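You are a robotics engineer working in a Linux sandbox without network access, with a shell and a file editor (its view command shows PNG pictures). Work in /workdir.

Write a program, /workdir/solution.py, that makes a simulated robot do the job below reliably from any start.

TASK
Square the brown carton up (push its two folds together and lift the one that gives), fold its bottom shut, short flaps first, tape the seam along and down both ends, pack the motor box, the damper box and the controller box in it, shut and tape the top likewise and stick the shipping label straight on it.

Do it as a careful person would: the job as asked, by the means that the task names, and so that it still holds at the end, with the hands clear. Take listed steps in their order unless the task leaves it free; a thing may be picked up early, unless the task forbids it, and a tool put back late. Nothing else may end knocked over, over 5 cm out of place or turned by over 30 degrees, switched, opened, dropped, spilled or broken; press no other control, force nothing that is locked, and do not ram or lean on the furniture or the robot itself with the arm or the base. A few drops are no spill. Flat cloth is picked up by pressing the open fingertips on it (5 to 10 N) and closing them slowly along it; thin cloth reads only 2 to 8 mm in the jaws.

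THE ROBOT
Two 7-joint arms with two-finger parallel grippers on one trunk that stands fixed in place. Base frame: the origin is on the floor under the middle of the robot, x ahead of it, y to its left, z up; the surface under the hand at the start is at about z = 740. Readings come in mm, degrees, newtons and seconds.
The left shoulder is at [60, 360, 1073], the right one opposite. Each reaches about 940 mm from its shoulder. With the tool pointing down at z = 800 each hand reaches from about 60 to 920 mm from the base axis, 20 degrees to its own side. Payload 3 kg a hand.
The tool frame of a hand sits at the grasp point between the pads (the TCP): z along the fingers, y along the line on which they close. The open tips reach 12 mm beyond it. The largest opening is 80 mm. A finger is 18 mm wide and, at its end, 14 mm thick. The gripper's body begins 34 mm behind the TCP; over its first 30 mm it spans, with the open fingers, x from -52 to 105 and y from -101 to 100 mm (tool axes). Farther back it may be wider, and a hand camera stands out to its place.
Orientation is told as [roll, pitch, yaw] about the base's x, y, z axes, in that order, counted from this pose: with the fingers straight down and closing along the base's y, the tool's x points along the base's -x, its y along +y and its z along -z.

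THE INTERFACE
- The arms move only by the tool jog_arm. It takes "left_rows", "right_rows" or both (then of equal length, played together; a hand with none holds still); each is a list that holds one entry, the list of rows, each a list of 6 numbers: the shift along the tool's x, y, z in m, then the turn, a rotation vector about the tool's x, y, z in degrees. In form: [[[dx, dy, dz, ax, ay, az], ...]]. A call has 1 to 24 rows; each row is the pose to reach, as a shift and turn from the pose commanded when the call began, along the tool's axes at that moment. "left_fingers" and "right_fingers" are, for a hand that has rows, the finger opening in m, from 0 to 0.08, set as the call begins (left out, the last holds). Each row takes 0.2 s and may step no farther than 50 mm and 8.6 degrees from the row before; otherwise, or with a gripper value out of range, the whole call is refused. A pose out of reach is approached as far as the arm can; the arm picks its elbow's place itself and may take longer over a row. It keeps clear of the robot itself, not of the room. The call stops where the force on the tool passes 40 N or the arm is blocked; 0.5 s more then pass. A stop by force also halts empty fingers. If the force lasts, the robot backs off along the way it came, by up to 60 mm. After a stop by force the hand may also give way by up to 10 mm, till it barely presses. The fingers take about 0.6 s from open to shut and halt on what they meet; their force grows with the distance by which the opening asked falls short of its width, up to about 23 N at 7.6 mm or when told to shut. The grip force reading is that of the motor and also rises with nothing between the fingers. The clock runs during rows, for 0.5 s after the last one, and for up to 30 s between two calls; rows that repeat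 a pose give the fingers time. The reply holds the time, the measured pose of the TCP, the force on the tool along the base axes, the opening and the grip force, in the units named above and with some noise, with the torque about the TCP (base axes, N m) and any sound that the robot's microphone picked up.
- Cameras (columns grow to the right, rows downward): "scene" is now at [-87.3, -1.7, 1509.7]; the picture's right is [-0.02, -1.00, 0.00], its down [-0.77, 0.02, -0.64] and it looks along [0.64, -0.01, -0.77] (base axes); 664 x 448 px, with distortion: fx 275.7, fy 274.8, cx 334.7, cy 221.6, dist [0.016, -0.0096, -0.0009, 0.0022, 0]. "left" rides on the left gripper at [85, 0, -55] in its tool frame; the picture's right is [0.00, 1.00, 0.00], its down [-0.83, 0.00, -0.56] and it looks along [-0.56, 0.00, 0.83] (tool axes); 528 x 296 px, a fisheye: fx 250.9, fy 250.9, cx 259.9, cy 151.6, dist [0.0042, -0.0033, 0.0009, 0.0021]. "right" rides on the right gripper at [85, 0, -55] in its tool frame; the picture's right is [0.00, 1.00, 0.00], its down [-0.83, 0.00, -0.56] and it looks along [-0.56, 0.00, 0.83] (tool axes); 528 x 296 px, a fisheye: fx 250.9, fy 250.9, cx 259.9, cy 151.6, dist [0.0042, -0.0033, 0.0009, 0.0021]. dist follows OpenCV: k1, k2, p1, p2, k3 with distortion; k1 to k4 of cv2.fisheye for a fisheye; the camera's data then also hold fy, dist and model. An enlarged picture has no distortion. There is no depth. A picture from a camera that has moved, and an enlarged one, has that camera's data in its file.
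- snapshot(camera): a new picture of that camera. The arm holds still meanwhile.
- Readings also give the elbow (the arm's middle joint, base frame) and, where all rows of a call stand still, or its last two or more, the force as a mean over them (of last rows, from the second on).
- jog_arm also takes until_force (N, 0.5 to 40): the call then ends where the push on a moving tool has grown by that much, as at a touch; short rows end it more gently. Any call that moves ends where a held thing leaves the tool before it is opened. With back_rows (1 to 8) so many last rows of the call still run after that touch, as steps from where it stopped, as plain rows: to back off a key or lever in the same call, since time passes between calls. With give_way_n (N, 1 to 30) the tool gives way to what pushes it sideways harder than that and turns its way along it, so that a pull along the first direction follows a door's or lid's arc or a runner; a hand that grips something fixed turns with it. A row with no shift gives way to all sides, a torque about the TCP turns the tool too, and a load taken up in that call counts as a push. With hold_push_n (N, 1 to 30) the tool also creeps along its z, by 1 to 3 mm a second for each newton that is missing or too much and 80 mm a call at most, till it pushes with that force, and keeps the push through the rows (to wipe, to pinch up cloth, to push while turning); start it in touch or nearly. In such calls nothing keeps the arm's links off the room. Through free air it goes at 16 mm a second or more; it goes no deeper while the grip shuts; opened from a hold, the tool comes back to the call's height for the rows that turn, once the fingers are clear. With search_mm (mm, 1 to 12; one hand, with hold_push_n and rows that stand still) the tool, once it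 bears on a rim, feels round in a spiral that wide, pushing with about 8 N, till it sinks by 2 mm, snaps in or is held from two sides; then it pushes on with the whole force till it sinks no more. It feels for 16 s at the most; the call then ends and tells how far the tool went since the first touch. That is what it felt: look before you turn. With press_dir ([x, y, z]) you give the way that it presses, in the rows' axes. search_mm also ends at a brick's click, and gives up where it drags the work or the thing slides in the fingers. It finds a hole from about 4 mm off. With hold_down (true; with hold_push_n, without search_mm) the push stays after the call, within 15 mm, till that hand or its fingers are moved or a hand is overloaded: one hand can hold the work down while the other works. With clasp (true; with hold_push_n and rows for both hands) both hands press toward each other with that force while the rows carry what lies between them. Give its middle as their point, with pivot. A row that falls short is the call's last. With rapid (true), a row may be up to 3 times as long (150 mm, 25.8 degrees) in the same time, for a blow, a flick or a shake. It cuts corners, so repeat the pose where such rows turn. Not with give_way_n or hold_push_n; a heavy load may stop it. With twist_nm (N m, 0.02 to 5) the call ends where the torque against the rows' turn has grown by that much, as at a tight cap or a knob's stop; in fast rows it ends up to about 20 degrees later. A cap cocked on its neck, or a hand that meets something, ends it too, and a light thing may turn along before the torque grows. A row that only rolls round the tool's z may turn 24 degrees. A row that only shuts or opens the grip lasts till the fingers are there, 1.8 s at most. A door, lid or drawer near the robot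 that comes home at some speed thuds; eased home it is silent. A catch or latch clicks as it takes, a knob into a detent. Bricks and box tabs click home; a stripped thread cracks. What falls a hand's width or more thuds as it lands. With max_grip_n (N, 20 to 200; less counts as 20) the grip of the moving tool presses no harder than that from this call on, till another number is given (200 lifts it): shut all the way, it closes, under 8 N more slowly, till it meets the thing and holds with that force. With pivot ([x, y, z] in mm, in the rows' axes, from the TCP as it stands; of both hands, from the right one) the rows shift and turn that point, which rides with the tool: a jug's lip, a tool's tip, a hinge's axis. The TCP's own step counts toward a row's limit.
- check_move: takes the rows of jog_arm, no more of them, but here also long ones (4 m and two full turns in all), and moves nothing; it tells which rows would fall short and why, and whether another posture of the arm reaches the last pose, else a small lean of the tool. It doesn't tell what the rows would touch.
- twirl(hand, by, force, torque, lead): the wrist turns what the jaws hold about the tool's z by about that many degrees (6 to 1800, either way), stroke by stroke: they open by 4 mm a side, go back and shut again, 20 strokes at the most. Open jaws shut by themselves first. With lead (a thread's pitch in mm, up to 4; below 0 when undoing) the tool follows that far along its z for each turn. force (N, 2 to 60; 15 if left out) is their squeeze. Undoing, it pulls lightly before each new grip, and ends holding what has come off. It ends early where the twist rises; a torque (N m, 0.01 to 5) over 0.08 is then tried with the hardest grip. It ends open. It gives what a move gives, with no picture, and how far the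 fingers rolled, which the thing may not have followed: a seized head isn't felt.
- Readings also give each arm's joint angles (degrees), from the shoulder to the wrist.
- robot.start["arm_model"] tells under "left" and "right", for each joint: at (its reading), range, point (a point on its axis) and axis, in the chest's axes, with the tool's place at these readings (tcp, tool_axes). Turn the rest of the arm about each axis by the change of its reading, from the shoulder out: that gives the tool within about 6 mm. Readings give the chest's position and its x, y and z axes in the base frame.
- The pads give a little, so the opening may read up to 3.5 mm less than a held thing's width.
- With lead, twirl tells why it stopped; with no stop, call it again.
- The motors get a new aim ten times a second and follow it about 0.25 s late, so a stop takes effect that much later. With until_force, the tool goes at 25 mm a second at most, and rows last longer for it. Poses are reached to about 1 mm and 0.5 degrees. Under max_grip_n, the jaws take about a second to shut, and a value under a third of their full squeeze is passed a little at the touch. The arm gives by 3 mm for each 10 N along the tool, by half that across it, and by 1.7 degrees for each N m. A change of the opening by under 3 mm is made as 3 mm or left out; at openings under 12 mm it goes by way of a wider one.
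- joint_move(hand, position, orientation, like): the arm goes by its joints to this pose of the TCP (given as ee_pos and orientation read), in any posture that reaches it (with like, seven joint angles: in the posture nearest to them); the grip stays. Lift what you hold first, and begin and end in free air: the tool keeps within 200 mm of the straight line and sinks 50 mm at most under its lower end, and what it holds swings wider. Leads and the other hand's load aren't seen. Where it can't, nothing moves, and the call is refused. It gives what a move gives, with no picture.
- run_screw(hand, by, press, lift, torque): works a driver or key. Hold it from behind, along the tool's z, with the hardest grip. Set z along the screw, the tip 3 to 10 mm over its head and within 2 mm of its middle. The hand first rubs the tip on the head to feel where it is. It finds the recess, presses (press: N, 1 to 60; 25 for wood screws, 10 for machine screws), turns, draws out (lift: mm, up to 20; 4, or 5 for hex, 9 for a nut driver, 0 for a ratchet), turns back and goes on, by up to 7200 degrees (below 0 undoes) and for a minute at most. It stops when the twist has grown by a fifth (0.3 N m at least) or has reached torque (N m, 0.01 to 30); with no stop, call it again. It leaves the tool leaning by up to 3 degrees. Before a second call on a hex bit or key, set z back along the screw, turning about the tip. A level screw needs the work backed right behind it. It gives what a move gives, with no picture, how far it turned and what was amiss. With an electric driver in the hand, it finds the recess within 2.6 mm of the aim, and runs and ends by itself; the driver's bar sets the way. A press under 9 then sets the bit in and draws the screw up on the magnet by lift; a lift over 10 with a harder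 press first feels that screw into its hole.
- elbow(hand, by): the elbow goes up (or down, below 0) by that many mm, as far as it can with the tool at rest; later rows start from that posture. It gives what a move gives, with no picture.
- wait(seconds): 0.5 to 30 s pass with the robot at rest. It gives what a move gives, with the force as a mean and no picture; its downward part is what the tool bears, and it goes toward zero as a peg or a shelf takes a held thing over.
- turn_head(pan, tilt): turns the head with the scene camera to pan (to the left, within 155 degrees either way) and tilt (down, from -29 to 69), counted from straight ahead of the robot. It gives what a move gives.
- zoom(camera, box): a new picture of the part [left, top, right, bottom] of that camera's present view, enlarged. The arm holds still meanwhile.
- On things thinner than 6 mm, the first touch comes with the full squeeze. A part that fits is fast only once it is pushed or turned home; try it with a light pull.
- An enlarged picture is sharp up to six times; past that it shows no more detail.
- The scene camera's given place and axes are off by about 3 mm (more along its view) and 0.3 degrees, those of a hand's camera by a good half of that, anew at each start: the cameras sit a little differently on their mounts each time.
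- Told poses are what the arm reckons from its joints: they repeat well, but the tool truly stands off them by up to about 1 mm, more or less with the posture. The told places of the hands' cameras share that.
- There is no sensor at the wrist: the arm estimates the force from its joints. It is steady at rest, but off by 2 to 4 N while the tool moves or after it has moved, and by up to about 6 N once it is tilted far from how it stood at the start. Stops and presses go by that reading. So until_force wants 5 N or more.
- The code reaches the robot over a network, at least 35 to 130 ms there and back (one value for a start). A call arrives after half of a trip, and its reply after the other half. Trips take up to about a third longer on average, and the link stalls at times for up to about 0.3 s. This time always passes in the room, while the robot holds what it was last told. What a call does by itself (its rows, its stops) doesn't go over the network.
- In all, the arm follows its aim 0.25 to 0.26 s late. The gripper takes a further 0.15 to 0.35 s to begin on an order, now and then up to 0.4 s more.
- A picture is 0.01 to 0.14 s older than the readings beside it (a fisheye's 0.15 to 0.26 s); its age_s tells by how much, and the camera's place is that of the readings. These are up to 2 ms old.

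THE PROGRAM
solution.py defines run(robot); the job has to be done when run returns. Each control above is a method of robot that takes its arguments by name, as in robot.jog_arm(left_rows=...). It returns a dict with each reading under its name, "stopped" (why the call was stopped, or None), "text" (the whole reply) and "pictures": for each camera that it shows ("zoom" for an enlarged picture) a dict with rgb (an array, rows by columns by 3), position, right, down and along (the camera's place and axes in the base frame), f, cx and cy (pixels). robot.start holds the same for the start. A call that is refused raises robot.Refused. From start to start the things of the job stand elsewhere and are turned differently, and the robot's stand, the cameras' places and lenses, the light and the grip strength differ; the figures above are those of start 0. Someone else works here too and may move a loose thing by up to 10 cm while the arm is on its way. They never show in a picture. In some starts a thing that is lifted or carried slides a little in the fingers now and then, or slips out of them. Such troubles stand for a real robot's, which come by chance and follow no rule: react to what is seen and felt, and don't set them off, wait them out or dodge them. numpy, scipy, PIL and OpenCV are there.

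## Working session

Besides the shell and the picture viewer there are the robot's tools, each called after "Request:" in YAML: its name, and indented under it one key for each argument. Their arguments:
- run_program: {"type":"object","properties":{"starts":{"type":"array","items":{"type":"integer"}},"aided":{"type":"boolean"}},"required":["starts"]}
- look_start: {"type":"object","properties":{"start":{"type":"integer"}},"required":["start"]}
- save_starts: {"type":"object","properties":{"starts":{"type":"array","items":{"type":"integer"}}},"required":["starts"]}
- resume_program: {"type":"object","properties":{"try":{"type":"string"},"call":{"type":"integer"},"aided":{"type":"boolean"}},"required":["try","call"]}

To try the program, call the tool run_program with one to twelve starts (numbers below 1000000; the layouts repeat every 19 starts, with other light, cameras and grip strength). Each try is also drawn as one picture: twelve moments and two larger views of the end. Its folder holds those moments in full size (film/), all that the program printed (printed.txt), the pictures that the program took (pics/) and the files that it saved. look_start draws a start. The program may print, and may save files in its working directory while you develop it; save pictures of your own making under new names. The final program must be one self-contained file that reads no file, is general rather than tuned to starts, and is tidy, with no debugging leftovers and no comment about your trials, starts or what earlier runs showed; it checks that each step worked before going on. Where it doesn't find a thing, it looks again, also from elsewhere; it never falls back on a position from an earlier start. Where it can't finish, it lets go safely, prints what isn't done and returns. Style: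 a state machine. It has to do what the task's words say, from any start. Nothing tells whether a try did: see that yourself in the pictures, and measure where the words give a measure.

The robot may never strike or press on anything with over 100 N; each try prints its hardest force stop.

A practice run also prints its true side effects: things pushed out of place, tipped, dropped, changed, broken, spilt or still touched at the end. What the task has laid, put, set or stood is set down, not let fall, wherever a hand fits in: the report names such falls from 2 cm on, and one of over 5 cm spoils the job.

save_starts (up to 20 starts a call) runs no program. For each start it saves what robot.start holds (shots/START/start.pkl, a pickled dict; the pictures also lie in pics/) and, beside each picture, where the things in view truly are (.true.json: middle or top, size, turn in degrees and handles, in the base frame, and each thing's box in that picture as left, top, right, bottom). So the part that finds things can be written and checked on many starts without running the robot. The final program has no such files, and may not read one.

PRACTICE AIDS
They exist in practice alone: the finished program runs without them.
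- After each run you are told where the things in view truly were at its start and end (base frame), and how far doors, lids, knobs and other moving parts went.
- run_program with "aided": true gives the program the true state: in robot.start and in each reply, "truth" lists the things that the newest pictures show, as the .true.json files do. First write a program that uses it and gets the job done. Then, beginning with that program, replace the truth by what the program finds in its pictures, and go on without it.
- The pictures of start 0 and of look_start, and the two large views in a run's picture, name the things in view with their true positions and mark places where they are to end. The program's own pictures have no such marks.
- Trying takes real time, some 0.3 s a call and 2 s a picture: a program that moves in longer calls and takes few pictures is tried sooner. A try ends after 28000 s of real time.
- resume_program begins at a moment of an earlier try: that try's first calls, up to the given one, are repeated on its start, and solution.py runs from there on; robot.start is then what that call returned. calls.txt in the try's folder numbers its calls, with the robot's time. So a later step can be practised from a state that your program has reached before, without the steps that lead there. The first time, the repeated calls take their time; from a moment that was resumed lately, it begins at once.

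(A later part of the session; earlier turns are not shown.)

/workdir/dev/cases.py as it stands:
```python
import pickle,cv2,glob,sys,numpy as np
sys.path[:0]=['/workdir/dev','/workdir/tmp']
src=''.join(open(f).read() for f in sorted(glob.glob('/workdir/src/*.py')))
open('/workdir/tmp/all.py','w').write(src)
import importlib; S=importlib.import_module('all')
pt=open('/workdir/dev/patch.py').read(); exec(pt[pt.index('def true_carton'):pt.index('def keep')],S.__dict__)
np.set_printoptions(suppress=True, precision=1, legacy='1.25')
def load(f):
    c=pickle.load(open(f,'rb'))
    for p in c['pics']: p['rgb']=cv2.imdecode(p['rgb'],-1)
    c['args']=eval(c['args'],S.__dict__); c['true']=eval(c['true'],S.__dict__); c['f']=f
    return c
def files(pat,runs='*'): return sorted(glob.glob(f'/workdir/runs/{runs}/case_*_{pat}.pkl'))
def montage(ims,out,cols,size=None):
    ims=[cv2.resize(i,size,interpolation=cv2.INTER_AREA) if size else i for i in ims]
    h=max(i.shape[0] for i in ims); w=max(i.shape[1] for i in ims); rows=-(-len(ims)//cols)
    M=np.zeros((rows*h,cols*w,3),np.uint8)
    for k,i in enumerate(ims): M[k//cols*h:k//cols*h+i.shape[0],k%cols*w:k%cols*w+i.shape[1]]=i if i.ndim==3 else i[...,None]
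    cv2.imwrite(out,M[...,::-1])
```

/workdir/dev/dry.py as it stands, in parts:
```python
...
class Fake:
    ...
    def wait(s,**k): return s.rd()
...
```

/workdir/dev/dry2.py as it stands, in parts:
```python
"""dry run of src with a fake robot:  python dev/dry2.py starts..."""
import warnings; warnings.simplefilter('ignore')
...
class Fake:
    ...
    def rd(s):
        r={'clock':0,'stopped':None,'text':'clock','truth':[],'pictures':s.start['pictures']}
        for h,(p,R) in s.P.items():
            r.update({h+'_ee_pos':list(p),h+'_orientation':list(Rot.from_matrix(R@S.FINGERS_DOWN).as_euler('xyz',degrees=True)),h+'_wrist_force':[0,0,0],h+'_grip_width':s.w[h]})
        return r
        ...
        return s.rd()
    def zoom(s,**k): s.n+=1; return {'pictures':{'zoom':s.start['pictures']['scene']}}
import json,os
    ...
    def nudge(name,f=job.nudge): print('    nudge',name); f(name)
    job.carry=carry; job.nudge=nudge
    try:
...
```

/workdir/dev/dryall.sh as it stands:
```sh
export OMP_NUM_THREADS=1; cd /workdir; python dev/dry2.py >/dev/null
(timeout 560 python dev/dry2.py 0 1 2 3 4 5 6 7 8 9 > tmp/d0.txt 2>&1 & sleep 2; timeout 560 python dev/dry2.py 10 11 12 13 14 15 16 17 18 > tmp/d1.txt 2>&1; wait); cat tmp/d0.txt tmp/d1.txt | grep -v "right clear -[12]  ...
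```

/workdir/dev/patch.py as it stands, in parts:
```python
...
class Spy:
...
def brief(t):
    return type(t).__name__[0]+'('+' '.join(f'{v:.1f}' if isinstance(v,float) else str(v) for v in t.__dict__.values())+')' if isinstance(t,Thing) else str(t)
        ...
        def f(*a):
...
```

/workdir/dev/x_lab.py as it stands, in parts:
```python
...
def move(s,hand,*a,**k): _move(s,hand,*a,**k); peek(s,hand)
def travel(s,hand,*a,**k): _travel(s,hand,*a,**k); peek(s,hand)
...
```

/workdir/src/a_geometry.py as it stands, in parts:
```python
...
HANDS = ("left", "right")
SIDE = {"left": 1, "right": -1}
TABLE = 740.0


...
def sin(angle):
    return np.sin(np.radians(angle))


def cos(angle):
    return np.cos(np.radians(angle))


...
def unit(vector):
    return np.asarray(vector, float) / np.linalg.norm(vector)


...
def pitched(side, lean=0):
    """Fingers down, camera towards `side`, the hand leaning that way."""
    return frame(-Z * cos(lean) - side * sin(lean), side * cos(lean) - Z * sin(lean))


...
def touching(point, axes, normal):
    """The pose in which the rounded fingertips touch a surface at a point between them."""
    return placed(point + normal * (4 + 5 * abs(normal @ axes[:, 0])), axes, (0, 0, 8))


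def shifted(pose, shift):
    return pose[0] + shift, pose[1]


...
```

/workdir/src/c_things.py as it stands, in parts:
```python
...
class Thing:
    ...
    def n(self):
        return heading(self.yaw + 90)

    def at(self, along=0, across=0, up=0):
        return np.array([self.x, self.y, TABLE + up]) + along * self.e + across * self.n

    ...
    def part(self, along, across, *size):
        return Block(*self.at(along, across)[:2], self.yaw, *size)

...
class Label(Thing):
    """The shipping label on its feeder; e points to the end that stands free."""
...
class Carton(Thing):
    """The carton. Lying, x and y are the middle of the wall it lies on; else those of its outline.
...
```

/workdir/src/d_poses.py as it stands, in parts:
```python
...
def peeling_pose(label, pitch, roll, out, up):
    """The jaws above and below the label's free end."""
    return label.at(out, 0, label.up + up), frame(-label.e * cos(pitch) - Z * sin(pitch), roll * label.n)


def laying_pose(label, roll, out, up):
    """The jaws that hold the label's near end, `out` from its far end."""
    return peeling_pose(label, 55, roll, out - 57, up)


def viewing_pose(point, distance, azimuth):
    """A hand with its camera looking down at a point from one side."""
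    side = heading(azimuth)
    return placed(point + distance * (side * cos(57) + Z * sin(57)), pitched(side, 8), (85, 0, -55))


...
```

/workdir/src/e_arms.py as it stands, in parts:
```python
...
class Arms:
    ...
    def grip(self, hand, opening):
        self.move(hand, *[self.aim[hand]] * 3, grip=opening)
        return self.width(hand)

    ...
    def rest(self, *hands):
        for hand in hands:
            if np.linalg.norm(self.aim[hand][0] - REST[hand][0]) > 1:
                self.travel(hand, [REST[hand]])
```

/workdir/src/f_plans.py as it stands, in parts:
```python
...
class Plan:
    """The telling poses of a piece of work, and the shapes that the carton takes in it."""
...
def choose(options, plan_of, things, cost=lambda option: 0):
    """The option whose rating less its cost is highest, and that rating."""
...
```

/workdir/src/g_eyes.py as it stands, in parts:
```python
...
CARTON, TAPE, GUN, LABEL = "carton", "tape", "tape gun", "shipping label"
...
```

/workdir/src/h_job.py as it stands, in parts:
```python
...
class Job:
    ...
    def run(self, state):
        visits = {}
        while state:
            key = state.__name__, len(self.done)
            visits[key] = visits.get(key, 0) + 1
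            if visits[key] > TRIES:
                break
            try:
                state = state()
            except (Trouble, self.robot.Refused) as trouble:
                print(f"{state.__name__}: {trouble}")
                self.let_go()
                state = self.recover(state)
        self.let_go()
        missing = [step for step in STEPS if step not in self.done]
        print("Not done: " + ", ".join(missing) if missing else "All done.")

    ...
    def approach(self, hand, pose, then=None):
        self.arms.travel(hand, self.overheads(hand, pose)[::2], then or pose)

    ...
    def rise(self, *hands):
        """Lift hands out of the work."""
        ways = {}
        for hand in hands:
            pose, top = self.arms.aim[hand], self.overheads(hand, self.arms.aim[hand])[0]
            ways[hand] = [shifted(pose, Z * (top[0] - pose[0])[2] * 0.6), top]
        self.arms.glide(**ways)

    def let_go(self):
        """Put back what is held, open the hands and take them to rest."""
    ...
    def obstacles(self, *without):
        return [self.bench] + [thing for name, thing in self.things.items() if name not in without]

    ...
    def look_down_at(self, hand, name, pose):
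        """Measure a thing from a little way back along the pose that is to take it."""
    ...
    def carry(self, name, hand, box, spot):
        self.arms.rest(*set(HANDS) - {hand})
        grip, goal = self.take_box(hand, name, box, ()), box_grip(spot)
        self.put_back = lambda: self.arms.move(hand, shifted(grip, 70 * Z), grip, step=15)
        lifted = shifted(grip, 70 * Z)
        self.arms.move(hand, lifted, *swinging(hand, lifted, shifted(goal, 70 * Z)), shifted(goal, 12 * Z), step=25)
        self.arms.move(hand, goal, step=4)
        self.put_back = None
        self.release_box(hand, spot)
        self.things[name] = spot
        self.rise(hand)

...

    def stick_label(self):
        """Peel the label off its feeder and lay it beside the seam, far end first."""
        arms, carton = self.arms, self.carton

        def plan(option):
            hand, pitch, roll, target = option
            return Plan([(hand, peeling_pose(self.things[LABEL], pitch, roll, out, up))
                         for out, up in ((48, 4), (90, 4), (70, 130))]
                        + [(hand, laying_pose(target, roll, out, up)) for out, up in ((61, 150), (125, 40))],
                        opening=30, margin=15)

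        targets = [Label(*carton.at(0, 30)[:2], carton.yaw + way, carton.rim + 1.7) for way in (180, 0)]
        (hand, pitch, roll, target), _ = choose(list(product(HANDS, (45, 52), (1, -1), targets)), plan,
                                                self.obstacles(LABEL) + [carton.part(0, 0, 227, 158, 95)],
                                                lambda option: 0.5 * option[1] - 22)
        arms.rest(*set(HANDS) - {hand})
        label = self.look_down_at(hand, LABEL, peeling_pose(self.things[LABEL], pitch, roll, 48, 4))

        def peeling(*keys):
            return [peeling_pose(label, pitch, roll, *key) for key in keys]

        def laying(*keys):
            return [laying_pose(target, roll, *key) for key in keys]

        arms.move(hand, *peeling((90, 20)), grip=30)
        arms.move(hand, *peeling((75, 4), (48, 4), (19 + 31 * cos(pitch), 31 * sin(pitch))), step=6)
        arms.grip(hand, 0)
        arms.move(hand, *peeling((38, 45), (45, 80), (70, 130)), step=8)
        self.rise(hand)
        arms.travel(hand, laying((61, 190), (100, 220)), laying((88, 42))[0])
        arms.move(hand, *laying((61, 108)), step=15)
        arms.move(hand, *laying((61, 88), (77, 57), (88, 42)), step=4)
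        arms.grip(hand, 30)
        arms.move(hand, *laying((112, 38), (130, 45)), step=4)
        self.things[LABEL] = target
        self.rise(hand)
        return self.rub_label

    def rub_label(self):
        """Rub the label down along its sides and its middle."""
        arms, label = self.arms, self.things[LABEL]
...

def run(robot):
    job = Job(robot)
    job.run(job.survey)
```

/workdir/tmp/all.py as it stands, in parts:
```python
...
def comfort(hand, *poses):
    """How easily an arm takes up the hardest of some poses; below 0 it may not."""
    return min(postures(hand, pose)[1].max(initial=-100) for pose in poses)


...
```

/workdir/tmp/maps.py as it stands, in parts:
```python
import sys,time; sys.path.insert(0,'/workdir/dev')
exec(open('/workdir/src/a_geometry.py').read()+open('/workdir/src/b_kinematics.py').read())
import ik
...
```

```bash
cd /workdir; python - <<'E'
import re
p='src/d_poses.py'; s=open(p).read()
s=s.replace('''def viewing_pose(''','''def dabbing_pose(label, hand, along, across, up):
    """A hand's fingertips on the label, leaning past its far end and to the hand's own side."""
    side = unit(label.n * np.sign(label.n[1]) * SIDE[hand] - label.e)
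    return touching(label.at(along, across, label.up + up), pitched(side, 37), Z)


def viewing_pose(''')
open(p,'w').write(s)
p='src/a_geometry.py'; s=open(p).read()
s=s.replace('''SIDE = {"left": 1, "right": -1}
''','''SIDE = {"left": 1, "right": -1}
OTHER = {"left": "right", "right": "left"}
''')
open(p,'w').write(s)
p='src/f_plans.py'; s=open(p).read()
s+='''

def label_place(carton, helper, way):
    """Where the label is to lie: along the seam, on the flap next to the hand that presses it down."""
    return Label(*carton.at(0, 35 * SIDE[helper])[:2], carton.yaw + way, carton.rim + 1.7)


def labelling_plan(label, carton, hand, pitch, roll, way):
    target = label_place(carton, OTHER[hand], way)
    moves = ([(hand, peeling_pose(label, pitch, roll, *key)) for key in ((48, 4), (90, 4), (70, 130))]
             + [(hand, laying_pose(target, roll, *key)) for key in ((61, 150), (125, 40))]
             + [(OTHER[hand], dabbing_pose(target, OTHER[hand], along, 0, 0)) for along in (-40, 40)])
    return Plan(moves, opening=30, margin=15)
'''
open(p,'w').write(s)
p='src/h_job.py'; s=open(p).read()
s=s.replace('*set(HANDS) - {hand}','OTHER[hand]')
a=s.index('    def stick_label(self):'); b=s.index('def run(robot):')
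s=s[:a]+'''    def stick_label(self):
        """Peel the label off its feeder, lay its far end down and let go once the other hand presses on that."""
        arms, carton, label = self.arms, self.carton, self.things[LABEL]
        (hand, pitch, roll, way), _ = choose(
            list(product(HANDS, (45, 52), (1, -1), (180, 0))), lambda way: labelling_plan(label, carton, *way),
            self.obstacles(LABEL) + [carton.part(0, 0, 227, 158, 95)], lambda way: 0.5 * way[1] - 22)
        helper = OTHER[hand]
        target = label_place(carton, helper, way)
        arms.rest(helper)
        label = self.look_down_at(hand, LABEL, peeling_pose(label, pitch, roll, 48, 4))

        def peeling(*keys):
            return [peeling_pose(label, pitch, roll, *key) for key in keys]

        def laying(*keys):
            return [laying_pose(target, roll, *key) for key in keys]

        def dabbing(*keys):
            return [dabbing_pose(target, helper, *key) for key in keys]

        arms.move(hand, *peeling((90, 20)), grip=30)
        arms.move(hand, *peeling((75, 4), (48, 4), (19 + 31 * cos(pitch), 31 * sin(pitch))), step=6)
        arms.grip(hand, 0)
        arms.move(hand, *peeling((38, 45), (45, 80), (70, 130)), step=8)
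        self.rise(hand)
        arms.travel(hand, laying((61, 190), (100, 220)), laying((88, 42))[0])
        arms.move(hand, *laying((58, 108)), step=15)
        waiting = shifted(dabbing((-40, 0, 60))[0], -140 * dabbing((0, 0, 0))[0][1][:, 2] * (1, 1, 0))
        self.approach(helper, waiting, dabbing((-40, 0, 0))[0])
        arms.move(helper, waiting, grip=16)
        arms.move(hand, *laying((58, 88), (70, 66), (88, 42)), step=4)
        arms.move(helper, *dabbing((-55, 0, 20), (-42, 0, 10)), step=15)
        arms.move(helper, *dabbing((-42, 0, -3)), step=3)
        arms.grip(hand, 30)
        arms.move(hand, *laying((112, 38), (135, 45)), step=4)
        arms.move(hand, *laying((190, 130)), step=20)
        self.things[LABEL] = target
        arms.move(helper, *dabbing((-42, 0, 10)), step=4)
        arms.grip(helper, 0)
        for along in (0, 40, -40):
            spots = [(along, across, up) for across in (0, 26, -26) for up in (10, 2, -3, -3, 10)]
            arms.move(helper, *dabbing(*spots), step=15)
        self.rise(*HANDS)
        self.done.add("stick the label on")
        return None


'''+s[b:]
s=s.replace('''                print(f"{state.__name__}: {trouble}")
                self.let_go()''','''                print(f"{state.__name__}: {trouble}")
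                if isinstance(trouble, Slip):
                    self.put_back = None
                self.let_go()''')
open(p,'w').write(s)
p='dev/dry2.py'; s=open(p).read()
s=s.replace("    def zoom(s,**k)","    def wait(s,**k): s.n+=1; return s.rd()\n    def zoom(s,**k)")
s=s.replace("    job.carry=carry;","    lp=S.__dict__.setdefault('lp0',S.label_place)\n    def place(c,h,w):\n        if sys._getframe(1).f_code.co_name=='stick_label': L=sys._getframe(1).f_locals; print('    label',L['hand'],L['pitch'],L['roll'],w,round(L['_']))\n        return lp(c,h,w)\n    S.label_place=place\n    job.carry=carry;")
s=s.replace("""        r={'clock':0,'stopped':None,'text':'clock','truth':[],'pictures':s.start['pictures']}""","""        r={'clock':0,'stopped':None,'text':'clock','truth':[],'pictures':s.start['pictures']}
        fr={f.f_code.co_name:f for f,_ in traceback.walk_stack(None)}; F=[0,0,0]
        if 'break_folds' in fr: F=list(14*s.job.carton.e)""").replace("h+'_wrist_force':[0,0,0]","h+'_wrist_force':F")
open(p,'w').write(s)
E
time bash dev/dryall.sh; wc tmp/d.txt; cat tmp/d.txt | cut -c1-170
```

```text
  285  2030 12703 tmp/d.txt
== 0
    clear_table carry mot r 436,66,-10 -> 727,-348,180
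    clear_table carry dam r 429,164,29 -> 757,-528,0
    label left 45 -1 180 40
     left clear -10 shipping label
    approach:1056 right JM margin (7.714100939637801, [9, 57, 5, 38, 17, 117, -144], 4) [ 701.7 -165.3 1021.2]
     gap ((-23, 'WA', 'EF'), 1)
     gap ((-19, 'WA', 'EF'), 0)
     gap ((33, 'WA', 'EF'), 0)
     gap ((40, 'WA', 'FW'), 0)
     gap ((-38, 'WA', 'EF'), 3)
    rise:1072 gap ((-41, 'WA', 'EF'), 2)
== 1
    clear_table carry mot r 488,56,5 -> 381,240,0
    clear_table carry dam r 441,167,35 -> 501,-555,90
    approach_both:1064 approach:1056 left JM margin (-11.56158310794602, [-39, 70, 89, 152, -11, -45, 26], 70) [ 429.7  -58.  1110.3]
     left margin -18 row 2/4 [-30, 73, 68, 148, -32, -51, 34] sw 70
    take_box:1151 look_down_at:1139 gap ((55, 'SU', 'WA'), 2)
    take_box:1153 gap ((70, 'SU', 'WA'), 0)
     gap ((84, 'AB', 'BT'), 4)
    label left 45 1 180 40
     left clear -10 shipping label
    approach:1056 JM gap (56, 'H1H2', 'BT') 
     gap ((35, 'WA', 'EF'), 1)
     gap ((31, 'WA', 'EF'), 0)
     gap ((36, 'BC', 'H1H2'), 0)
     gap ((13, 'WA', 'SU'), 3)
     gap ((16, 'WA', 'SU'), 0)
     gap ((22, 'WA', 'SU'), 0)
     gap ((10, 'WA', 'SU'), 7)
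    rise:1072 gap ((3, 'WA', 'EF'), 2)
== 2
    slow survey 16
    clear_table carry mot r 395,-21,-89 -> 358,38,-90
    clear_table carry dam r 545,-29,-150 -> 643,-37,-90
     gap ((66, 'WA', 'EF'), 2)
    approach_both:1064 approach:1056 left JM margin (-10.402222476189216, [-27, 70, 86, 140, -10, -43, 26], 70) [ 456.4 -118.  1110.3]
     left margin -16 row 2/4 [-21, 74, 68, 136, -29, -49, 36] sw 69
    label left 45 1 180 31
     left clear -10 shipping label
     JM gap (53, 'WA', 'H1H2') [(([ 541., -274., 1035.]), [63, 48, -4, 57, -33, 71, -180]), (([ 430., -500., 1120.]), [-19, -29, -2, 140, -1, 69, -65])]
     gap ((57, 'WA', 'H1H2'), 2)
    approach:1056 JM gap (52, 'H1H2', 'BT') [(([ 544., -273.,  953.]), [59, 52, 0, 62, -38, 65, -174]), (([ 663., -297., 1021.]), [0, 36, 1, 73, 15, 105, -155])]
     gap ((20, 'WA', 'EF'), 1)
     gap ((19, 'WA', 'EF'), 0)
     gap ((0, 'WA', 'UE'), 3)
     gap ((5, 'WA', 'UE'), 0)
     gap ((12, 'WA', 'UE'), 0)
     gap ((-5, 'WA', 'UE'), 7)
    rise:1072 gap ((2, 'WA', 'EF'), 2)
== 3
    clear_table carry con r 579,-68,-105 -> 511,-606,-90
     left margin -99 row 11/13 None sw None
     right margin -99 row 11/13 None sw None
     gap ((80, 'WA', 'EF'), 4)
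     gap ((62, 'WA', 'EF'), 3)
     gap ((78, 'WA', 'EF'), 3)
    label right 45 1 0 34
    approach:1056 JM gap (29, 'WA', 'EF') [(([ 461., -212., 1021.]), [54, 18, 0, 112, -45, 21, 63]), (([ 578., -246.,  953.]), [39, 30, -31, 98, 10, 92, 79])]
     gap ((53, 'WA', 'EF'), 0)
     gap ((72, 'WA', 'EF'), 9)
     gap ((38, 'AB', 'H1H2'), 4)
     gap ((39, 'AB', 'H1H2'), 0)
     gap ((40, 'AB', 'H1H2'), 0)
     gap ((71, 'WA', 'EF'), 2)
    rise:1072 right margin -99 row 1/3 None sw None
    rise:1072 gap ((-28, 'WA', 'EF'), 2)
== 4
    clear_table carry mot r 558,91,-10 -> 428,166,0
    clear_table carry con l 571,240,25 -> 593,241,45
    take_box:1151 look_down_at:1138 approach:1056 right JM margin (6.335317961390343, [63, 57, 1, 36, -15, 114, -29], 1) [ 415.1  227.2 1019.7]
    take_box:1151 look_down_at:1139 right margin -99 row 2/2 None sw None
     gap ((83, 'AB', 'BT'), 5)
    label left 45 1 180 40
     left clear -10 shipping label
    approach:1056 JM gap (36, 'H1H2', 'BT') [(([ 587., -132.,  953.]), [48, 34, 2, 92, -45, 53, -168]), (([ 684., -153., 1021.]), [11, 48, 2, 52, 19, 111, -146])]
     gap ((-13, 'WA', 'EF'), 1)
     gap ((26, 'WA', 'EF'), 0)
     gap ((28, 'WA', 'FW'), 0)
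     gap ((29, 'WA', 'FW'), 0)
     gap ((-38, 'WA', 'EF'), 3)
     gap ((-21, 'WA', 'EF'), 0)
    rise:1072 gap ((-45, 'WA', 'EF'), 2)
== 5
    clear_table carry mot r 487,-45,40 -> 683,119,45
    clear_table carry dam r 477,50,-48 -> 458,-571,-45
    label right 45 1 0 32
    approach:1056 JM gap (41, 'WA', 'EF') [(([ 428., -212., 1021.]), [58, 15, -1, 116, -47, 22, 67]), (([ 545., -246.,  953.]), [47, 25, -37, 106, 11, 89, 79])]
     gap ((67, 'WA', 'EF'), 0)
     gap ((35, 'AB', 'H1H2'), 4)
     gap ((36, 'AB', 'H1H2'), 1)
     gap ((44, 'AB', 'H1H2'), 0)
     gap ((39, 'AB', 'H1H2'), 0)
    rise:1072 gap ((-34, 'WA', 'EF'), 2)
== 6
    clear_table carry mot r 601,-18,-78 -> 688,103,-90
    clear_table carry dam r 585,79,-100 -> 538,73,-90
    nudge controller box
    clear_table carry con r 641,-8,-90 -> 523,-527,-90
     left margin -99 row 13/13 None sw None
     right margin -99 row 11/13 None sw None
    label right 45 -1 0 30
     gap ((26, 'AB', 'H1H2'), 4)
     gap ((34, 'AB', 'H1H2'), 0)
     gap ((45, 'AB', 'H1H2'), 0)
     gap ((60, 'WA', 'EF'), 0)
    rise:1072 right margin -99 row 1/3 None sw None
    rise:1072 gap ((14, 'WA', 'FW'), 2)
== 7
    clear_table carry mot r 551,136,15 -> 540,235,-45
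    clear_table carry con r 435,158,15 -> 495,-485,90
    break_folds:1328 gap ((83, 'EF', 'EF'), 5)
     gap ((76, 'EF', 'EF'), 0)
     left clear 5 shipping label
    take_box:1151 look_down_at:1138 approach:1056 JM gap (22, 'H1H2', 'WA') [(([ 430.,  500., 1120.]), [-19, -29, -2, 140, -1, 69, -65]), (([ 468.,  272., 1020.]), [64, 5
    take_box:1151 look_down_at:1139 right margin -99 row 2/2 None sw None
     gap ((77, 'FW', 'BT'), 9)
     gap ((81, 'FW', 'BT'), 2)
    label left 45 -1 180 33
    approach:1056 JM gap (57, 'H1H2', 'BT') 
     gap ((27, 'WA', 'EF'), 1)
     gap ((-3, 'WA', 'EF'), 3)
     gap ((-5, 'WA', 'EF'), 0)
     gap ((3, 'WA', 'EF'), 0)
     gap ((8, 'WA', 'EF'), 0)
     gap ((-7, 'WA', 'EF'), 11)
    rise:1072 gap ((-8, 'WA', 'EF'), 2)
== 8
     left margin -99 row 11/13 None sw None
     right margin -99 row 9/13 None sw None
     gap ((84, 'AB', 'BT'), 5)
    label left 45 1 180 -100
     left clear -10 shipping label
   TROUBLE stick_label Trouble('the left arm cannot reach there')
== 9
    clear_table carry mot r 505,66,148 -> 800,-472,180
    clear_table carry dam r 451,221,-70 -> 500,-397,0
    nudge controller box
    clear_table carry con r 540,166,-90 -> 530,218,-135
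     left margin -13 row 1/4 [-45, 70, 81, 154, -21, -46, 31] sw 70
    label left 52 -1 180 35
     left clear -10 shipping label
    approach:1056 JM gap (26, 'WA', 'EF') [(([ 564., -152.,  953.]), [51, 34, 1, 91, -44, 55, 13]), (([ 685., -165., 1021.]), [11, 48, 0, 53, 19, 111, -148])]
     gap ((0, 'WA', 'EF'), 1)
     gap ((-2, 'WA', 'EF'), 0)
     gap ((-17, 'WA', 'EF'), 0)
     gap ((-7, 'WA', 'EF'), 0)
    rise:1072 gap ((-24, 'WA', 'EF'), 1)
== 10
    clear_table carry mot r 476,1,-15 -> 572,153,-45
    clear_table carry dam r 389,153,78 -> 482,-522,135
    approach:1056 JM gap (74, 'WA', 'SU') 
     gap ((84, 'WA', 'SU'), 0)
    label right 45 1 0 34
     gap ((66, 'WA', 'EF'), 0)
     gap ((34, 'AB', 'H1H2'), 0)
     gap ((41, 'AB', 'H1H2'), 0)
     gap ((45, 'AB', 'H1H2'), 0)
     gap ((77, 'WA', 'EF'), 2)
    rise:1072 gap ((-36, 'WA', 'EF'), 2)
== 11
     left clear 0 controller box
     left margin -99 row 11/13 None sw None
    nudge controller box
     right margin -99 row 13/13 None sw None
     gap ((83, 'WA', 'EF'), 2)
     gap ((68, 'WA', 'EF'), 2)
     gap ((75, 'WA', 'EF'), 4)
    nudge damper box
    take_box:1151 look_down_at:1138 approach:1056 right JM margin (6.071935135245874, [46, 57, 1, 36, -2, 106, -4], 1) [ 556.6  156.7 1019. ]
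     gap ((79, 'WA', 'EF'), 0)
    label right 45 1 0 35
    approach:1056 JM gap (31, 'WA', 'EF') [(([ 467., -212., 1021.]), [55, 19, -1, 112, -43, 21, 61]), (([ 584., -246.,  953.]), [38, 31, -30, 96, 10, 92, 79])]
     gap ((51, 'WA', 'EF'), 0)
     gap ((72, 'WA', 'EF'), 10)
     gap ((30, 'AB', 'H1H2'), 4)
     gap ((29, 'AB', 'H1H2'), 0)
     gap ((32, 'AB', 'H1H2'), 0)
     gap ((49, 'WA', 'EF'), 2)
    rise:1072 right margin -99 row 1/3 None sw None
    rise:1072 gap ((-38, 'WA', 'EF'), 2)
== 12
    clear_table carry mot l 385,-161,10 -> 370,-21,0
    nudge controller box
     gap ((83, 'WA', 'EF'), 3)
     gap ((70, 'WA', 'EF'), 3)
    label right 52 1 0 28
    approach:1056 JM gap (30, 'WA', 'EF') [(([ 470., -192., 1021.]), [53, 17, -1, 115, -44, 19, 61]), (([ 587., -226.,  953.]), [42, 33, -34, 94, 13, 94, 79])]
     gap ((53, 'WA', 'EF'), 0)
     gap ((63, 'WA', 'EF'), 10)
     gap ((37, 'AB', 'H1H2'), 0)
     right margin -99 row 3/4 None sw None
    rise:1072 right margin -99 row 1/3 None sw None
    rise:1072 gap ((0, 'WA', 'EF'), 2)
== 13
    nudge controller box
    clear_table carry con l 614,-52,70 -> 616,49,180
     left margin -99 row 12/13 None sw None
    stand_carton carry mot r 490,-39,-80 -> 796,-116,-90
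     right margin 6 row 13/13 [-18, 57, 5, 36, 45, 127, 43] sw 5
     gap ((80, 'WA', 'EF'), 4)
     gap ((62, 'WA', 'EF'), 3)
     gap ((78, 'WA', 'EF'), 3)
    label right 45 1 0 34
    approach:1056 JM gap (29, 'WA', 'EF') [(([ 461., -212., 1021.]), [54, 18, 0, 112, -45, 21, 63]), (([ 578., -246.,  953.]), [39, 30, -31, 98, 10, 92, 79])]
     gap ((53, 'WA', 'EF'), 0)
     gap ((72, 'WA', 'EF'), 9)
     gap ((38, 'AB', 'H1H2'), 4)
     gap ((39, 'AB', 'H1H2'), 0)
     gap ((40, 'AB', 'H1H2'), 0)
     gap ((71, 'WA', 'EF'), 2)
    rise:1072 right margin -99 row 1/3 None sw None
    rise:1072 gap ((-28, 'WA', 'EF'), 2)
== 14
    clear_table carry mot r 570,-35,-132 -> 810,-410,-90
    clear_table carry dam r 613,76,-85 -> 645,100,-45
    nudge controller box
    clear_table carry con r 771,-105,122 -> 780,-110,-90
     left margin 7 row 6/6 [43, 63, 3, 36, -5, 66, 10] sw 2
     right margin -99 row 10/13 None sw None
    take_box:1151 look_down_at:1139 right margin -99 row 3/3 None sw None
    take_box:1153 right margin 5 row 1/2 [26, 71, 0, 34, -18, 85, -60] sw 0
    label right 45 1 0 25
    approach:1056 JM gap (8, 'WA', 'EF') [(([ 519., -191., 1021.]), [49, 21, 0, 112, -26, 12, 32]), (([ 628., -245.,  953.]), [43, 44, -45, 83, 26, 101, 79])]
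     gap ((30, 'WA', 'EF'), 0)
     gap ((61, 'WA', 'EF'), 7)
     gap ((27, 'AB', 'H1H2'), 4)
     gap ((33, 'AB', 'H1H2'), 0)
     gap ((41, 'AB', 'H1H2'), 0)
     gap ((43, 'AB', 'H1H2'), 0)
     gap ((80, 'WA', 'EF'), 0)
    rise:1072 right margin -99 row 1/3 None sw None
    rise:1072 gap ((32, 'WA', 'FW'), 2)
== 15
    clear_table carry mot r 507,-22,170 -> 508,-463,180
    nudge controller box
    clear_table carry con r 561,32,-88 -> 643,77,180
     right margin 6 row 13/13 [-13, 58, 5, 36, 45, 128, 42] sw 4
     gap ((70, 'WA', 'EF'), 3)
     gap ((62, 'WA', 'EF'), 2)
     gap ((69, 'WA', 'EF'), 4)
     gap ((74, 'WA', 'EF'), 0)
    label right 45 1 0 31
    approach:1056 JM gap (27, 'WA', 'EF') [(([ 453., -183., 1021.]), [56, 14, -2, 117, -48, 23, 70]), (([ 572., -207.,  953.]), [42, 30, -29, 97, 9, 92, 79])]
     gap ((51, 'WA', 'EF'), 0)
     gap ((66, 'WA', 'EF'), 10)
     gap ((30, 'AB', 'H1H2'), 4)
     gap ((42, 'AB', 'H1H2'), 0)
     gap ((47, 'AB', 'H1H2'), 0)
     gap ((57, 'WA', 'EF'), 2)
    rise:1072 right margin -99 row 1/3 None sw None
    rise:1072 gap ((-35, 'WA', 'EF'), 2)
== 16
    clear_table carry mot r 479,96,52 -> 431,214,-90
    clear_table carry con r 581,79,135 -> 611,124,135
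    take_box:1151 look_down_at:1138 approach:1056 JM gap (28, 'H1H2', 'WA') [(([ 430.,  500., 1120.]), [-19, -29, -2, 140, -1, 69, -65]), (([ 394.,  231., 1020.]), [66, 5
    take_box:1151 look_down_at:1139 right margin -99 row 1/3 None sw None
    take_box:1153 right margin -99 row 1/2 None sw None
    label left 45 1 180 35
     left clear -10 shipping label
    approach:1056 JM gap (39, 'WA', 'EF') [(([ 567., -233.,  953.]), [57, 46, -1, 72, -39, 59, -174]), (([ 686., -257., 1021.]), [2, 42, 2, 62, 16, 108, -150])]
     gap ((1, 'WA', 'EF'), 1)
     gap ((4, 'WA', 'EF'), 0)
     gap ((-19, 'WA', 'EF'), 3)
     gap ((-7, 'WA', 'EF'), 0)
     gap ((-24, 'WA', 'UE'), 7)
    rise:1072 gap ((-13, 'WA', 'EF'), 2)
== 17
    slow survey 15
    clear_table carry mot r 641,-124,135 -> 510,90,135
    clear_table carry con r 463,-68,-105 -> 405,-30,180
     left clear 1 bench
     gap ((75, 'WA', 'EF'), 1)
    label right 45 1 0 30
    approach:1056 JM gap (44, 'WA', 'EF') [(([ 411., -212., 1021.]), [57, 14, 1, 117, -49, 23, 70]), (([ 527., -246.,  953.]), [52, 23, -41, 110, 11, 88, 79])]
     gap ((33, 'AB', 'H1H2'), 4)
     gap ((32, 'AB', 'H1H2'), 1)
     gap ((38, 'AB', 'H1H2'), 0)
     gap ((40, 'AB', 'H1H2'), 0)
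    rise:1072 gap ((-4, 'WA', 'EF'), 2)
== 18
    slow survey 15
    clear_table carry mot r 328,94,-40 -> 456,246,-45
    clear_table carry dam r 358,198,55 -> 621,-549,90
   TROUBLE clear_table Trouble('there is no free place for the controller box')
real	3m7.889s
user	5m58.138s
sys	0m0.619s
```

```bash
cd /workdir; cat dev/ik.py; python - <<'E'
import sys; sys.path.insert(0,'dev')
from cases import *
L=eval(open('/workdir/tmp/layouts.txt').read(),S.__dict__)
for n in range(19):
    D=L[n]; print(n,'f',round(D['bench'].front),'l',round(D['bench'].left),'leaf',round(D['bench'].leaflet.x),S.brief(D['things'][S.LABEL]),S.brief(D['things'][S.GUN]),S.brief(D['carton'])[:24])
E
```

```text
import numpy as np
LIM=np.array([[-164,164],[-99,99],[-164,164],[6,174],[-164,164],[-33,179],[-209,119.]])
def Rz(a):
    c,s,o=np.cos(a),np.sin(a),np.zeros_like(a); return np.moveaxis(np.array([[c,-s,o],[s,c,o],[o,o,o+1]]),[0,1],[-2,-1])
def Ry(a):
    c,s,o=np.cos(a),np.sin(a),np.zeros_like(a); return np.moveaxis(np.array([[c,o,s],[o,o+1,o],[-s,o,c]]),[0,1],[-2,-1])
MIR=np.diag([1,-1,1.]); SH=np.array([60,-360,1073.])
def wrap(a): return (a+np.pi)%(2*np.pi)-np.pi
def sols(h,p,R,dq=1.5):
    if h=='left': p=MIR@p; R=MIR@R@MIR
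    q7=np.radians(np.arange(-209,119,dq)); R6=R@Rz(-q7); W=p-R6@np.array([-88,0,207.]); D=SH-W; d=np.linalg.norm(D,axis=1)
    a,b=np.hypot(82.5,316),np.hypot(82.5,384)
    with np.errstate(invalid='ignore'):
        q4=np.arccos((d*d-a*a-b*b)/(2*a*b))+np.arctan2(82.5,316)+np.arctan2(82.5,384)
        s4=Ry(-q4)@np.array([-82.5,0,-316])-np.array([-82.5,0,384]); s6=np.einsum('nji,nj->ni',R6,D)
        out=[]
        for sg in (1,-1):
            q6=wrap(np.arctan2(-s6[:,0],s6[:,2])+sg*np.arccos(s4[:,2]/np.hypot(s6[:,0],s6[:,2])))
            t=np.einsum('nij,nj->ni',Ry(q6),s6); q5=wrap(np.arctan2(s4[:,1],s4[:,0])-np.arctan2(t[:,1],t[:,0]))
            R3=R6@Ry(-q6)@Rz(-q5)@Ry(-q4); E=SH+R3@np.array([82.5,0,316])
            for s2 in (1,-1):
                q2=s2*np.arccos(R3[:,2,2]); q1=np.arctan2(s2*R3[:,1,2],s2*R3[:,0,2]); q3=np.arctan2(s2*R3[:,2,1],-s2*R3[:,2,0])
                out.append(np.column_stack([np.degrees(np.column_stack([q1,q2,q3,q4,q5,q6,q7])),E,W]))
    o=np.vstack(out); o=o[~np.isnan(o).any(1)]
    m=np.minimum(o[:,:7]-LIM[:,0],LIM[:,1]-o[:,:7]); m[:,3]=np.minimum(m[:,3],(o[:,3]-27)*.7)
    ax=o[:,10:13]-SH; ax/=np.linalg.norm(ax,axis=1)[:,None]; e=o[:,7:10]-SH; e-=ax*(e*ax).sum(1)[:,None]
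    up=np.array([0,0,1.])-ax*ax[:,2:3]; side=np.cross(ax,up); sw=np.degrees(np.arctan2((e*side).sum(1),(e*up).sum(1)))
    return o,m.min(1),sw   # sw>0: elbow outward
def best(h,p,R,swr=(-35,70),j5=140):
    o,m,sw=sols(h,np.array(p,float),R)
    if not len(o): return -99,None,None
    k=(sw>swr[0])&(sw<swr[1])&(np.abs(o[:,4])<j5)&(np.abs(o[:,0])<110)
    if not k.any(): return -98,None,None
    sc=np.where(k,np.minimum(m,40)-0.1*np.abs(sw),-999); i=sc.argmax()
    return m[i],np.round(o[i,:7]).astype(int).tolist(),round(sw[i])
def rep(h,W,tag='',v=False):
    r=[best(h,*w) for w in W]
    print(tag,h[0],' '.join(f'{x[0]:.0f}/{x[2]}' for x in r))
    if v:
        for x in r: print('      ',x[1])
def _R(ax,a):
    a=np.radians(np.array([a],float)); return (Rz(a) if ax=='z' else Ry(a))[0]
def fk(h,q):
    """q in right-arm convention (as best() gives). link points"""
    R3=_R('z',q[0])@_R('y',q[1])@_R('z',q[2]); E=SH+R3@np.array([82.5,0,316]); U=SH+R3@np.array([0,0,250.])
    R4=R3@_R('y',q[3]); F=E+R4@np.array([-82.5,0,100]); W=E+R4@np.array([-82.5,0,384])
    R6=R4@_R('z',q[4])@_R('y',q[5]); A=W+R6@np.array([-88,0,-30]); B=W+R6@np.array([-88,0,100]); T=W+R6@np.array([-88,0,207]); R=R6@_R('z',q[6])
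    H1=T+R@np.array([0,75,-65]); H2=T+R@np.array([0,-75,-65]); C=T+R@np.array([90,0,-62])
    P=dict(S=SH,U=U,E=E,F=F,W=W,A=A,B=B,T=T,H1=H1,H2=H2,C=C)
    return {k:(MIR@v if h=='left' else v) for k,v in P.items()}
CAPS=[('S','U',65),('U','E',65),('E','F',65),('F','W',60),('W','A',50),('A','B',48),('H1','H2',33),('B','T',15),('B','C',18)]
def segd(a,b,c,d):
    t=np.linspace(0,1,12)[:,None]; return np.linalg.norm((a+(b-a)*t)[:,None]-(c+(d-c)*t)[None],axis=2).min()
def gap(ql,qr):
    L,R=fk('left',ql),fk('right',qr)
    return min((round(segd(L[a],L[b],R[c],R[d])-r-s),a+b,c+d) for a,b,r in CAPS for c,d,s in CAPS)
def mirq(q): return [-q[0],q[1],-q[2],q[3],-q[4],q[5],-q[6]]
0 f 342 l 312 leaf 763 L(687.6 156.0 217.5 75) G(559.9 -456.7 12.5) C(583.2 -58.7 -103.0 lyi
1 f 341 l 300 leaf 706 L(679.2 145.8 196.2 75) G(598.3 -472.7 1.2) C(435.9 -110.0 -87.0 lyi
2 f 288 l 203 leaf 750 L(596.3 96.9 175.0 75) G(521.4 -572.0 3.8) C(425.4 -193.8 -91.0 lyi
3 f 441 l 159 leaf 829 L(759.9 33.7 190.0 75) G(716.8 -629.8 1.2) C(593.7 -268.5 -89.0 lyi
4 f 388 l 316 leaf 873 L(754.3 133.4 185.0 75) G(657.2 -418.7 11.2) C(582.8 -85.3 -70.0 lyin
5 f 388 l 164 leaf 848 L(698.2 -27.3 165.0 75) G(605.5 -641.7 15.0) C(607.3 -259.2 -85.0 lyi
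6 f 483 l 163 leaf 954 L(825.7 -11.7 175.0 75) G(712.9 -619.0 -7.5) C(758.7 -227.9 -91.0 lyi
7 f 335 l 355 leaf 777 L(637.8 175.3 185.0 75) G(600.7 -378.8 2.5) C(512.6 -43.9 -84.0 lyin
8 f 485 l 208 leaf 873 L(833.8 79.8 150.0 75) G(750.1 -621.8 3.8) C(712.6 -214.9 -107.0 ly
9 f 385 l 308 leaf 853 L(707.3 155.1 173.8 75) G(596.3 -452.8 31.2) C(635.9 -90.6 -77.0 lyin
10 f 337 l 213 leaf 811 L(615.9 40.7 182.5 75) G(560.0 -618.7 1.2) C(612.1 -229.4 -75.0 lyi
11 f 427 l 204 leaf 887 L(724.3 68.0 186.2 75) G(667.9 -625.3 0) C(586.7 -274.8 -95 lying
12 f 330 l 204 leaf 796 L(655.8 73.9 215.0 75) G(583.4 -584.9 -15.0) C(592.1 -214.2 -141.0 ly
13 f 441 l 154 leaf 906 L(748.0 -0.4 180.0 75) G(658.8 -644.7 0.0) C(719.8 -244.4 -137.0 ly
14 f 485 l 160 leaf 957 L(794.9 61.9 205.0 75) G(720.1 -592.2 10.0) C(588.4 -303.8 -75.0 lyi
15 f 438 l 212 leaf 905 L(770.5 59.0 185.0 75) G(660.5 -564.8 10.0) C(726.8 -153.4 -93.0 lyi
16 f 391 l 259 leaf 872 L(707.2 41.0 170.0 75) G(594.9 -523.3 20.0) C(529.1 -111.1 -83.0 lyi
17 f 290 l 165 leaf 748 L(593.6 11.1 180.0 75) G(505.1 -622.1 2.5) C(469.7 -232.8 -90.0 lyi
18 f 281 l 306 leaf 693 L(612.7 129.2 216.2 75) G(505.2 -469.7 23.8) C(519.2 -69.4 -86.0 lyin
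```

```bash
cd /workdir; python dev/sites.py > tmp/sites.txt; cat tmp/sites.txt; cat > tmp/lab2.py <<'E'
import sys; sys.path.insert(0,'dev')
from cases import *
import ik,re
from itertools import product
L=eval(open('/workdir/tmp/layouts.txt').read(),S.__dict__)
sites={int(l.split()[0]):[float(v) for v in l.split('|')[3].split()[0].split(',')] for l in open('tmp/sites.txt') if '|' in l}
for n in sites:
    D=L[n]; lab=D['things'][S.LABEL]; c=S.Carton(*sites[n],S.UPRIGHT,90,90,90,90,90); out=f'{n:2d} '
    for hand in S.HANDS[::-1]:
        for roll in (1,-1):
            out+=f' | {hand[0]}{roll:+d} pk '+','.join(f'{S.comfort(hand,*[S.peeling_pose(lab,p,roll,*k) for k in ((48,4),(90,4),(70,130))]):.0f}' for p in(45,52,60))
            out+=' lay '+','.join(f'{S.comfort(hand,*[S.laying_pose(S.label_place(c,S.OTHER[hand],w),roll,*k) for k in ((61,150),(125,40))]):.0f}' for w in(0,180))
    print(out)
E
python tmp/lab2.py
```

```text
 0 f342 lf763 583,-59,-103 | 502,-20,-75 cl 32 gun m0 co 32 l4 | 567,-120,-35 cl 37 bench m7 co 31 l4 | 567,-120,25 cl 12 bench m3 co 20 r7 12s
 1 f341 lf706 436,-110,-87 | 481,-60,-75 cl 22 bench s0 co 32 l4 | 506,-180,-35 cl 22 bench m7 co 33 l4 | 506,-180,20 cl 1 bench m0 co 8 r7 12s
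 2 f288 lf750 425,-194,-91 | 425,-194,-91 cl 17 bench m5 co 12 r1 | 533,-240,-35 cl 45 bench m7 co 34 l5 | 533,-240,20 cl 20 gun m29 co 18 r7 15s
 3 f441 lf829 594,-268,-89 | 601,-260,-95 cl 28 bench m6 co 37 l5 | 586,-280,-35 cl 72 bench m7 co 39 l5 | 586,-280,15 cl 57 lab m17 co 24 r7 5s
 4 f388 lf873 583,-85,-70 | 548,-60,-85 cl 35 gun m0 co 35 l6 | 573,-100,-35 cl 107 gun m7 co 29 l4 | 573,-100,25 cl 18 gun m29 co 20 r7 10s
 5 f388 lf848 607,-259,-85 | 488,-180,-85 cl 18 bench m6 co 26 r1 | 553,-280,-35 cl 120 bench m7 co 40 l5 | 553,-280,15 cl 13 lab m17 co 20 r7 10s
 6 f483 lf954 759,-228,-91 | 623,-180,-85 cl 31 lab s1 co 39 l4 | 628,-240,-45 cl 158 lab s0 co 34 l5 | 628,-240,10 cl 41 lab m17 co 21 r7 3s
 7 f335 lf777 513,-44,-84 | 455,-20,-75 cl 19 gun m0 co 29 l4 | 520,-80,-75 cl 49 gun m7 co 24 l5 | 520,-80,25 cl 5 gun m31 co 10 r7 13s
 8 f485 lf873 713,-215,-107 | 645,-220,-85 cl 34 gun m0 co 40 l4 | 630,-280,-35 cl 68 bench m7 co 29 r2 | 630,-280,5 cl 59 gun m25 co 19 r7 4s
 9 f385 lf853 636,-91,-77 | 525,0,-75 cl 27 gun m0 co 32 l4 | 550,-120,-35 cl 115 gun s1 co 29 l4 | 550,-120,25 cl 13 gun m29 co 17 r7 10s
10 f337 lf811 612,-229,-75 | 437,-120,-75 cl 23 bench m5 co 24 r1 | 562,-280,-35 cl 79 bench m7 co 39 l5 | 562,-280,15 cl 16 lab m17 co 21 r7 13s
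11 f427 lf887 587,-275,-95 | 587,-260,-95 cl 28 gun m0 co 38 l5 | 592,-280,-35 cl 103 bench m7 co 37 l5 | 592,-280,15 cl 38 gun m28 co 25 r7 5s
12 f330 lf796 592,-214,-141 | 530,-200,-95 cl 23 gun m0 co 28 r1 | 595,-260,-35 cl 37 bench m7 co 38 l5 | 595,-260,15 cl 15 gun m29 co 23 r7 14s
13 f441 lf906 720,-244,-137 | 581,-260,-95 cl 22 lab s3 co 37 l5 | 586,-280,-35 cl 142 bench m7 co 39 l5 | 586,-280,15 cl 29 lab m17 co 24 r7 6s
14 f485 lf957 588,-304,-75 | 605,-180,-85 cl 35 bench m6 co 39 l4 | 630,-280,-35 cl 103 gun m7 co 29 r2 | 630,-280,5 cl 22 gun m31 co 19 r7 3s
15 f438 lf905 727,-153,-93 | 578,-140,-85 cl 26 gun m0 co 38 l4 | 583,-240,-35 cl 115 gun m7 co 39 l5 | 583,-240,20 cl 29 gun m31 co 24 l14 6s
16 f391 lf872 529,-111,-83 | 511,-100,-75 cl 20 gun m0 co 32 l4 | 556,-200,-35 cl 117 gun m7 co 35 l5 | 556,-200,20 cl 13 lab m17 co 18 r7 10s
17 f290 lf748 470,-233,-90 | 470,-240,-95 cl 10 bench m6 co 17 r1 | 535,-280,-35 cl 47 bench m7 co 39 l5 | 535,-280,15 cl 12 lab m17 co 17 r7 15s
18 f281 lf693 519,-69,-86 | 421,0,-75 cl 30 lab s0 co 26 r1 | 506,-140,-35 cl 21 bench m7 co 27 l4 | 506,-140,20 cl 1 bench m0 co 5 r7 15s
 0  | r+1 pk 24,26,26 lay 29,26 | r-1 pk 14,14,18 lay 41,18 | l+1 pk 44,44,44 lay -100,43 | l-1 pk 44,44,44 lay -100,45
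 1  | r+1 pk 40,39,36 lay 32,19 | r-1 pk 28,20,12 lay 44,12 | l+1 pk 43,43,32 lay -100,44 | l-1 pk 43,43,40 lay -100,45
 2  | r+1 pk 44,44,44 lay 36,19 | r-1 pk 44,44,36 lay 44,15 | l+1 pk 31,31,23 lay -100,34 | l-1 pk 31,31,32 lay -100,34
 3  | r+1 pk 37,36,33 lay 35,22 | r-1 pk 28,16,14 lay 44,18 | l+1 pk 42,32,21 lay -100,-100 | l-1 pk 43,42,43 lay -100,-100
 4  | r+1 pk 36,38,40 lay 27,29 | r-1 pk 29,18,7 lay 33,19 | l+1 pk 41,28,17 lay -100,43 | l-1 pk 41,35,33 lay -100,45
 5  | r+1 pk 44,38,44 lay 36,20 | r-1 pk 44,38,32 lay 44,16 | l+1 pk 34,20,16 lay -100,-100 | l-1 pk 37,35,28 lay -100,-100
 6  | r+1 pk 36,40,41 lay 26,29 | r-1 pk 30,19,8 lay 30,17 | l+1 pk 23,13,10 lay -100,11 | l-1 pk 34,32,38 lay -100,11
 7  | r+1 pk 42,42,44 lay 26,26 | r-1 pk 41,32,22 lay 45,15 | l+1 pk 33,33,24 lay 43,44 | l-1 pk 33,33,34 lay -2,44
 8  | r+1 pk -100,-100,-100 lay 26,29 | r-1 pk -100,-100,-100 lay 33,18 | l+1 pk 21,23,24 lay -100,-100 | l-1 pk 15,23,26 lay -100,-100
 9  | r+1 pk 43,43,42 lay 29,26 | r-1 pk 38,31,22 lay 45,18 | l+1 pk 24,25,17 lay 9,44 | l-1 pk 24,35,34 lay -3,45
10  | r+1 pk 41,42,36 lay 36,20 | r-1 pk 41,40,28 lay 44,17 | l+1 pk 40,42,30 lay -100,-100 | l-1 pk 40,42,41 lay -100,-100
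11  | r+1 pk 42,40,41 lay 35,23 | r-1 pk 34,24,11 lay 45,19 | l+1 pk 43,34,21 lay -100,-100 | l-1 pk 43,41,34 lay -100,-100
12  | r+1 pk 21,28,30 lay 33,24 | r-1 pk 21,15,16 lay 45,20 | l+1 pk 44,44,44 lay -100,-100 | l-1 pk 44,44,44 lay -100,-100
13  | r+1 pk 41,37,39 lay 35,22 | r-1 pk 35,26,14 lay 44,18 | l+1 pk 35,26,14 lay -100,-100 | l-1 pk 41,37,39 lay -100,-100
14  | r+1 pk 25,24,30 lay 26,29 | r-1 pk 11,12,18 lay 33,18 | l+1 pk 44,37,28 lay -100,-100 | l-1 pk 44,45,45 lay -100,-100
15  | r+1 pk 39,34,39 lay 35,23 | r-1 pk 31,18,6 lay 45,19 | l+1 pk 34,27,15 lay -100,16 | l-1 pk 40,41,36 lay -100,16
16  | r+1 pk 43,44,44 lay 33,23 | r-1 pk 43,37,28 lay 44,16 | l+1 pk 35,24,17 lay -100,37 | l-1 pk 35,38,36 lay -100,45
17  | r+1 pk 42,42,39 lay 36,18 | r-1 pk 42,42,32 lay 44,15 | l+1 pk 41,39,32 lay -100,16 | l-1 pk 41,39,40 lay -100,16
18  | r+1 pk 24,31,31 lay 28,22 | r-1 pk 24,13,14 lay 44,12 | l+1 pk 44,44,44 lay 24,44 | l-1 pk 44,44,44 lay -3,45
```

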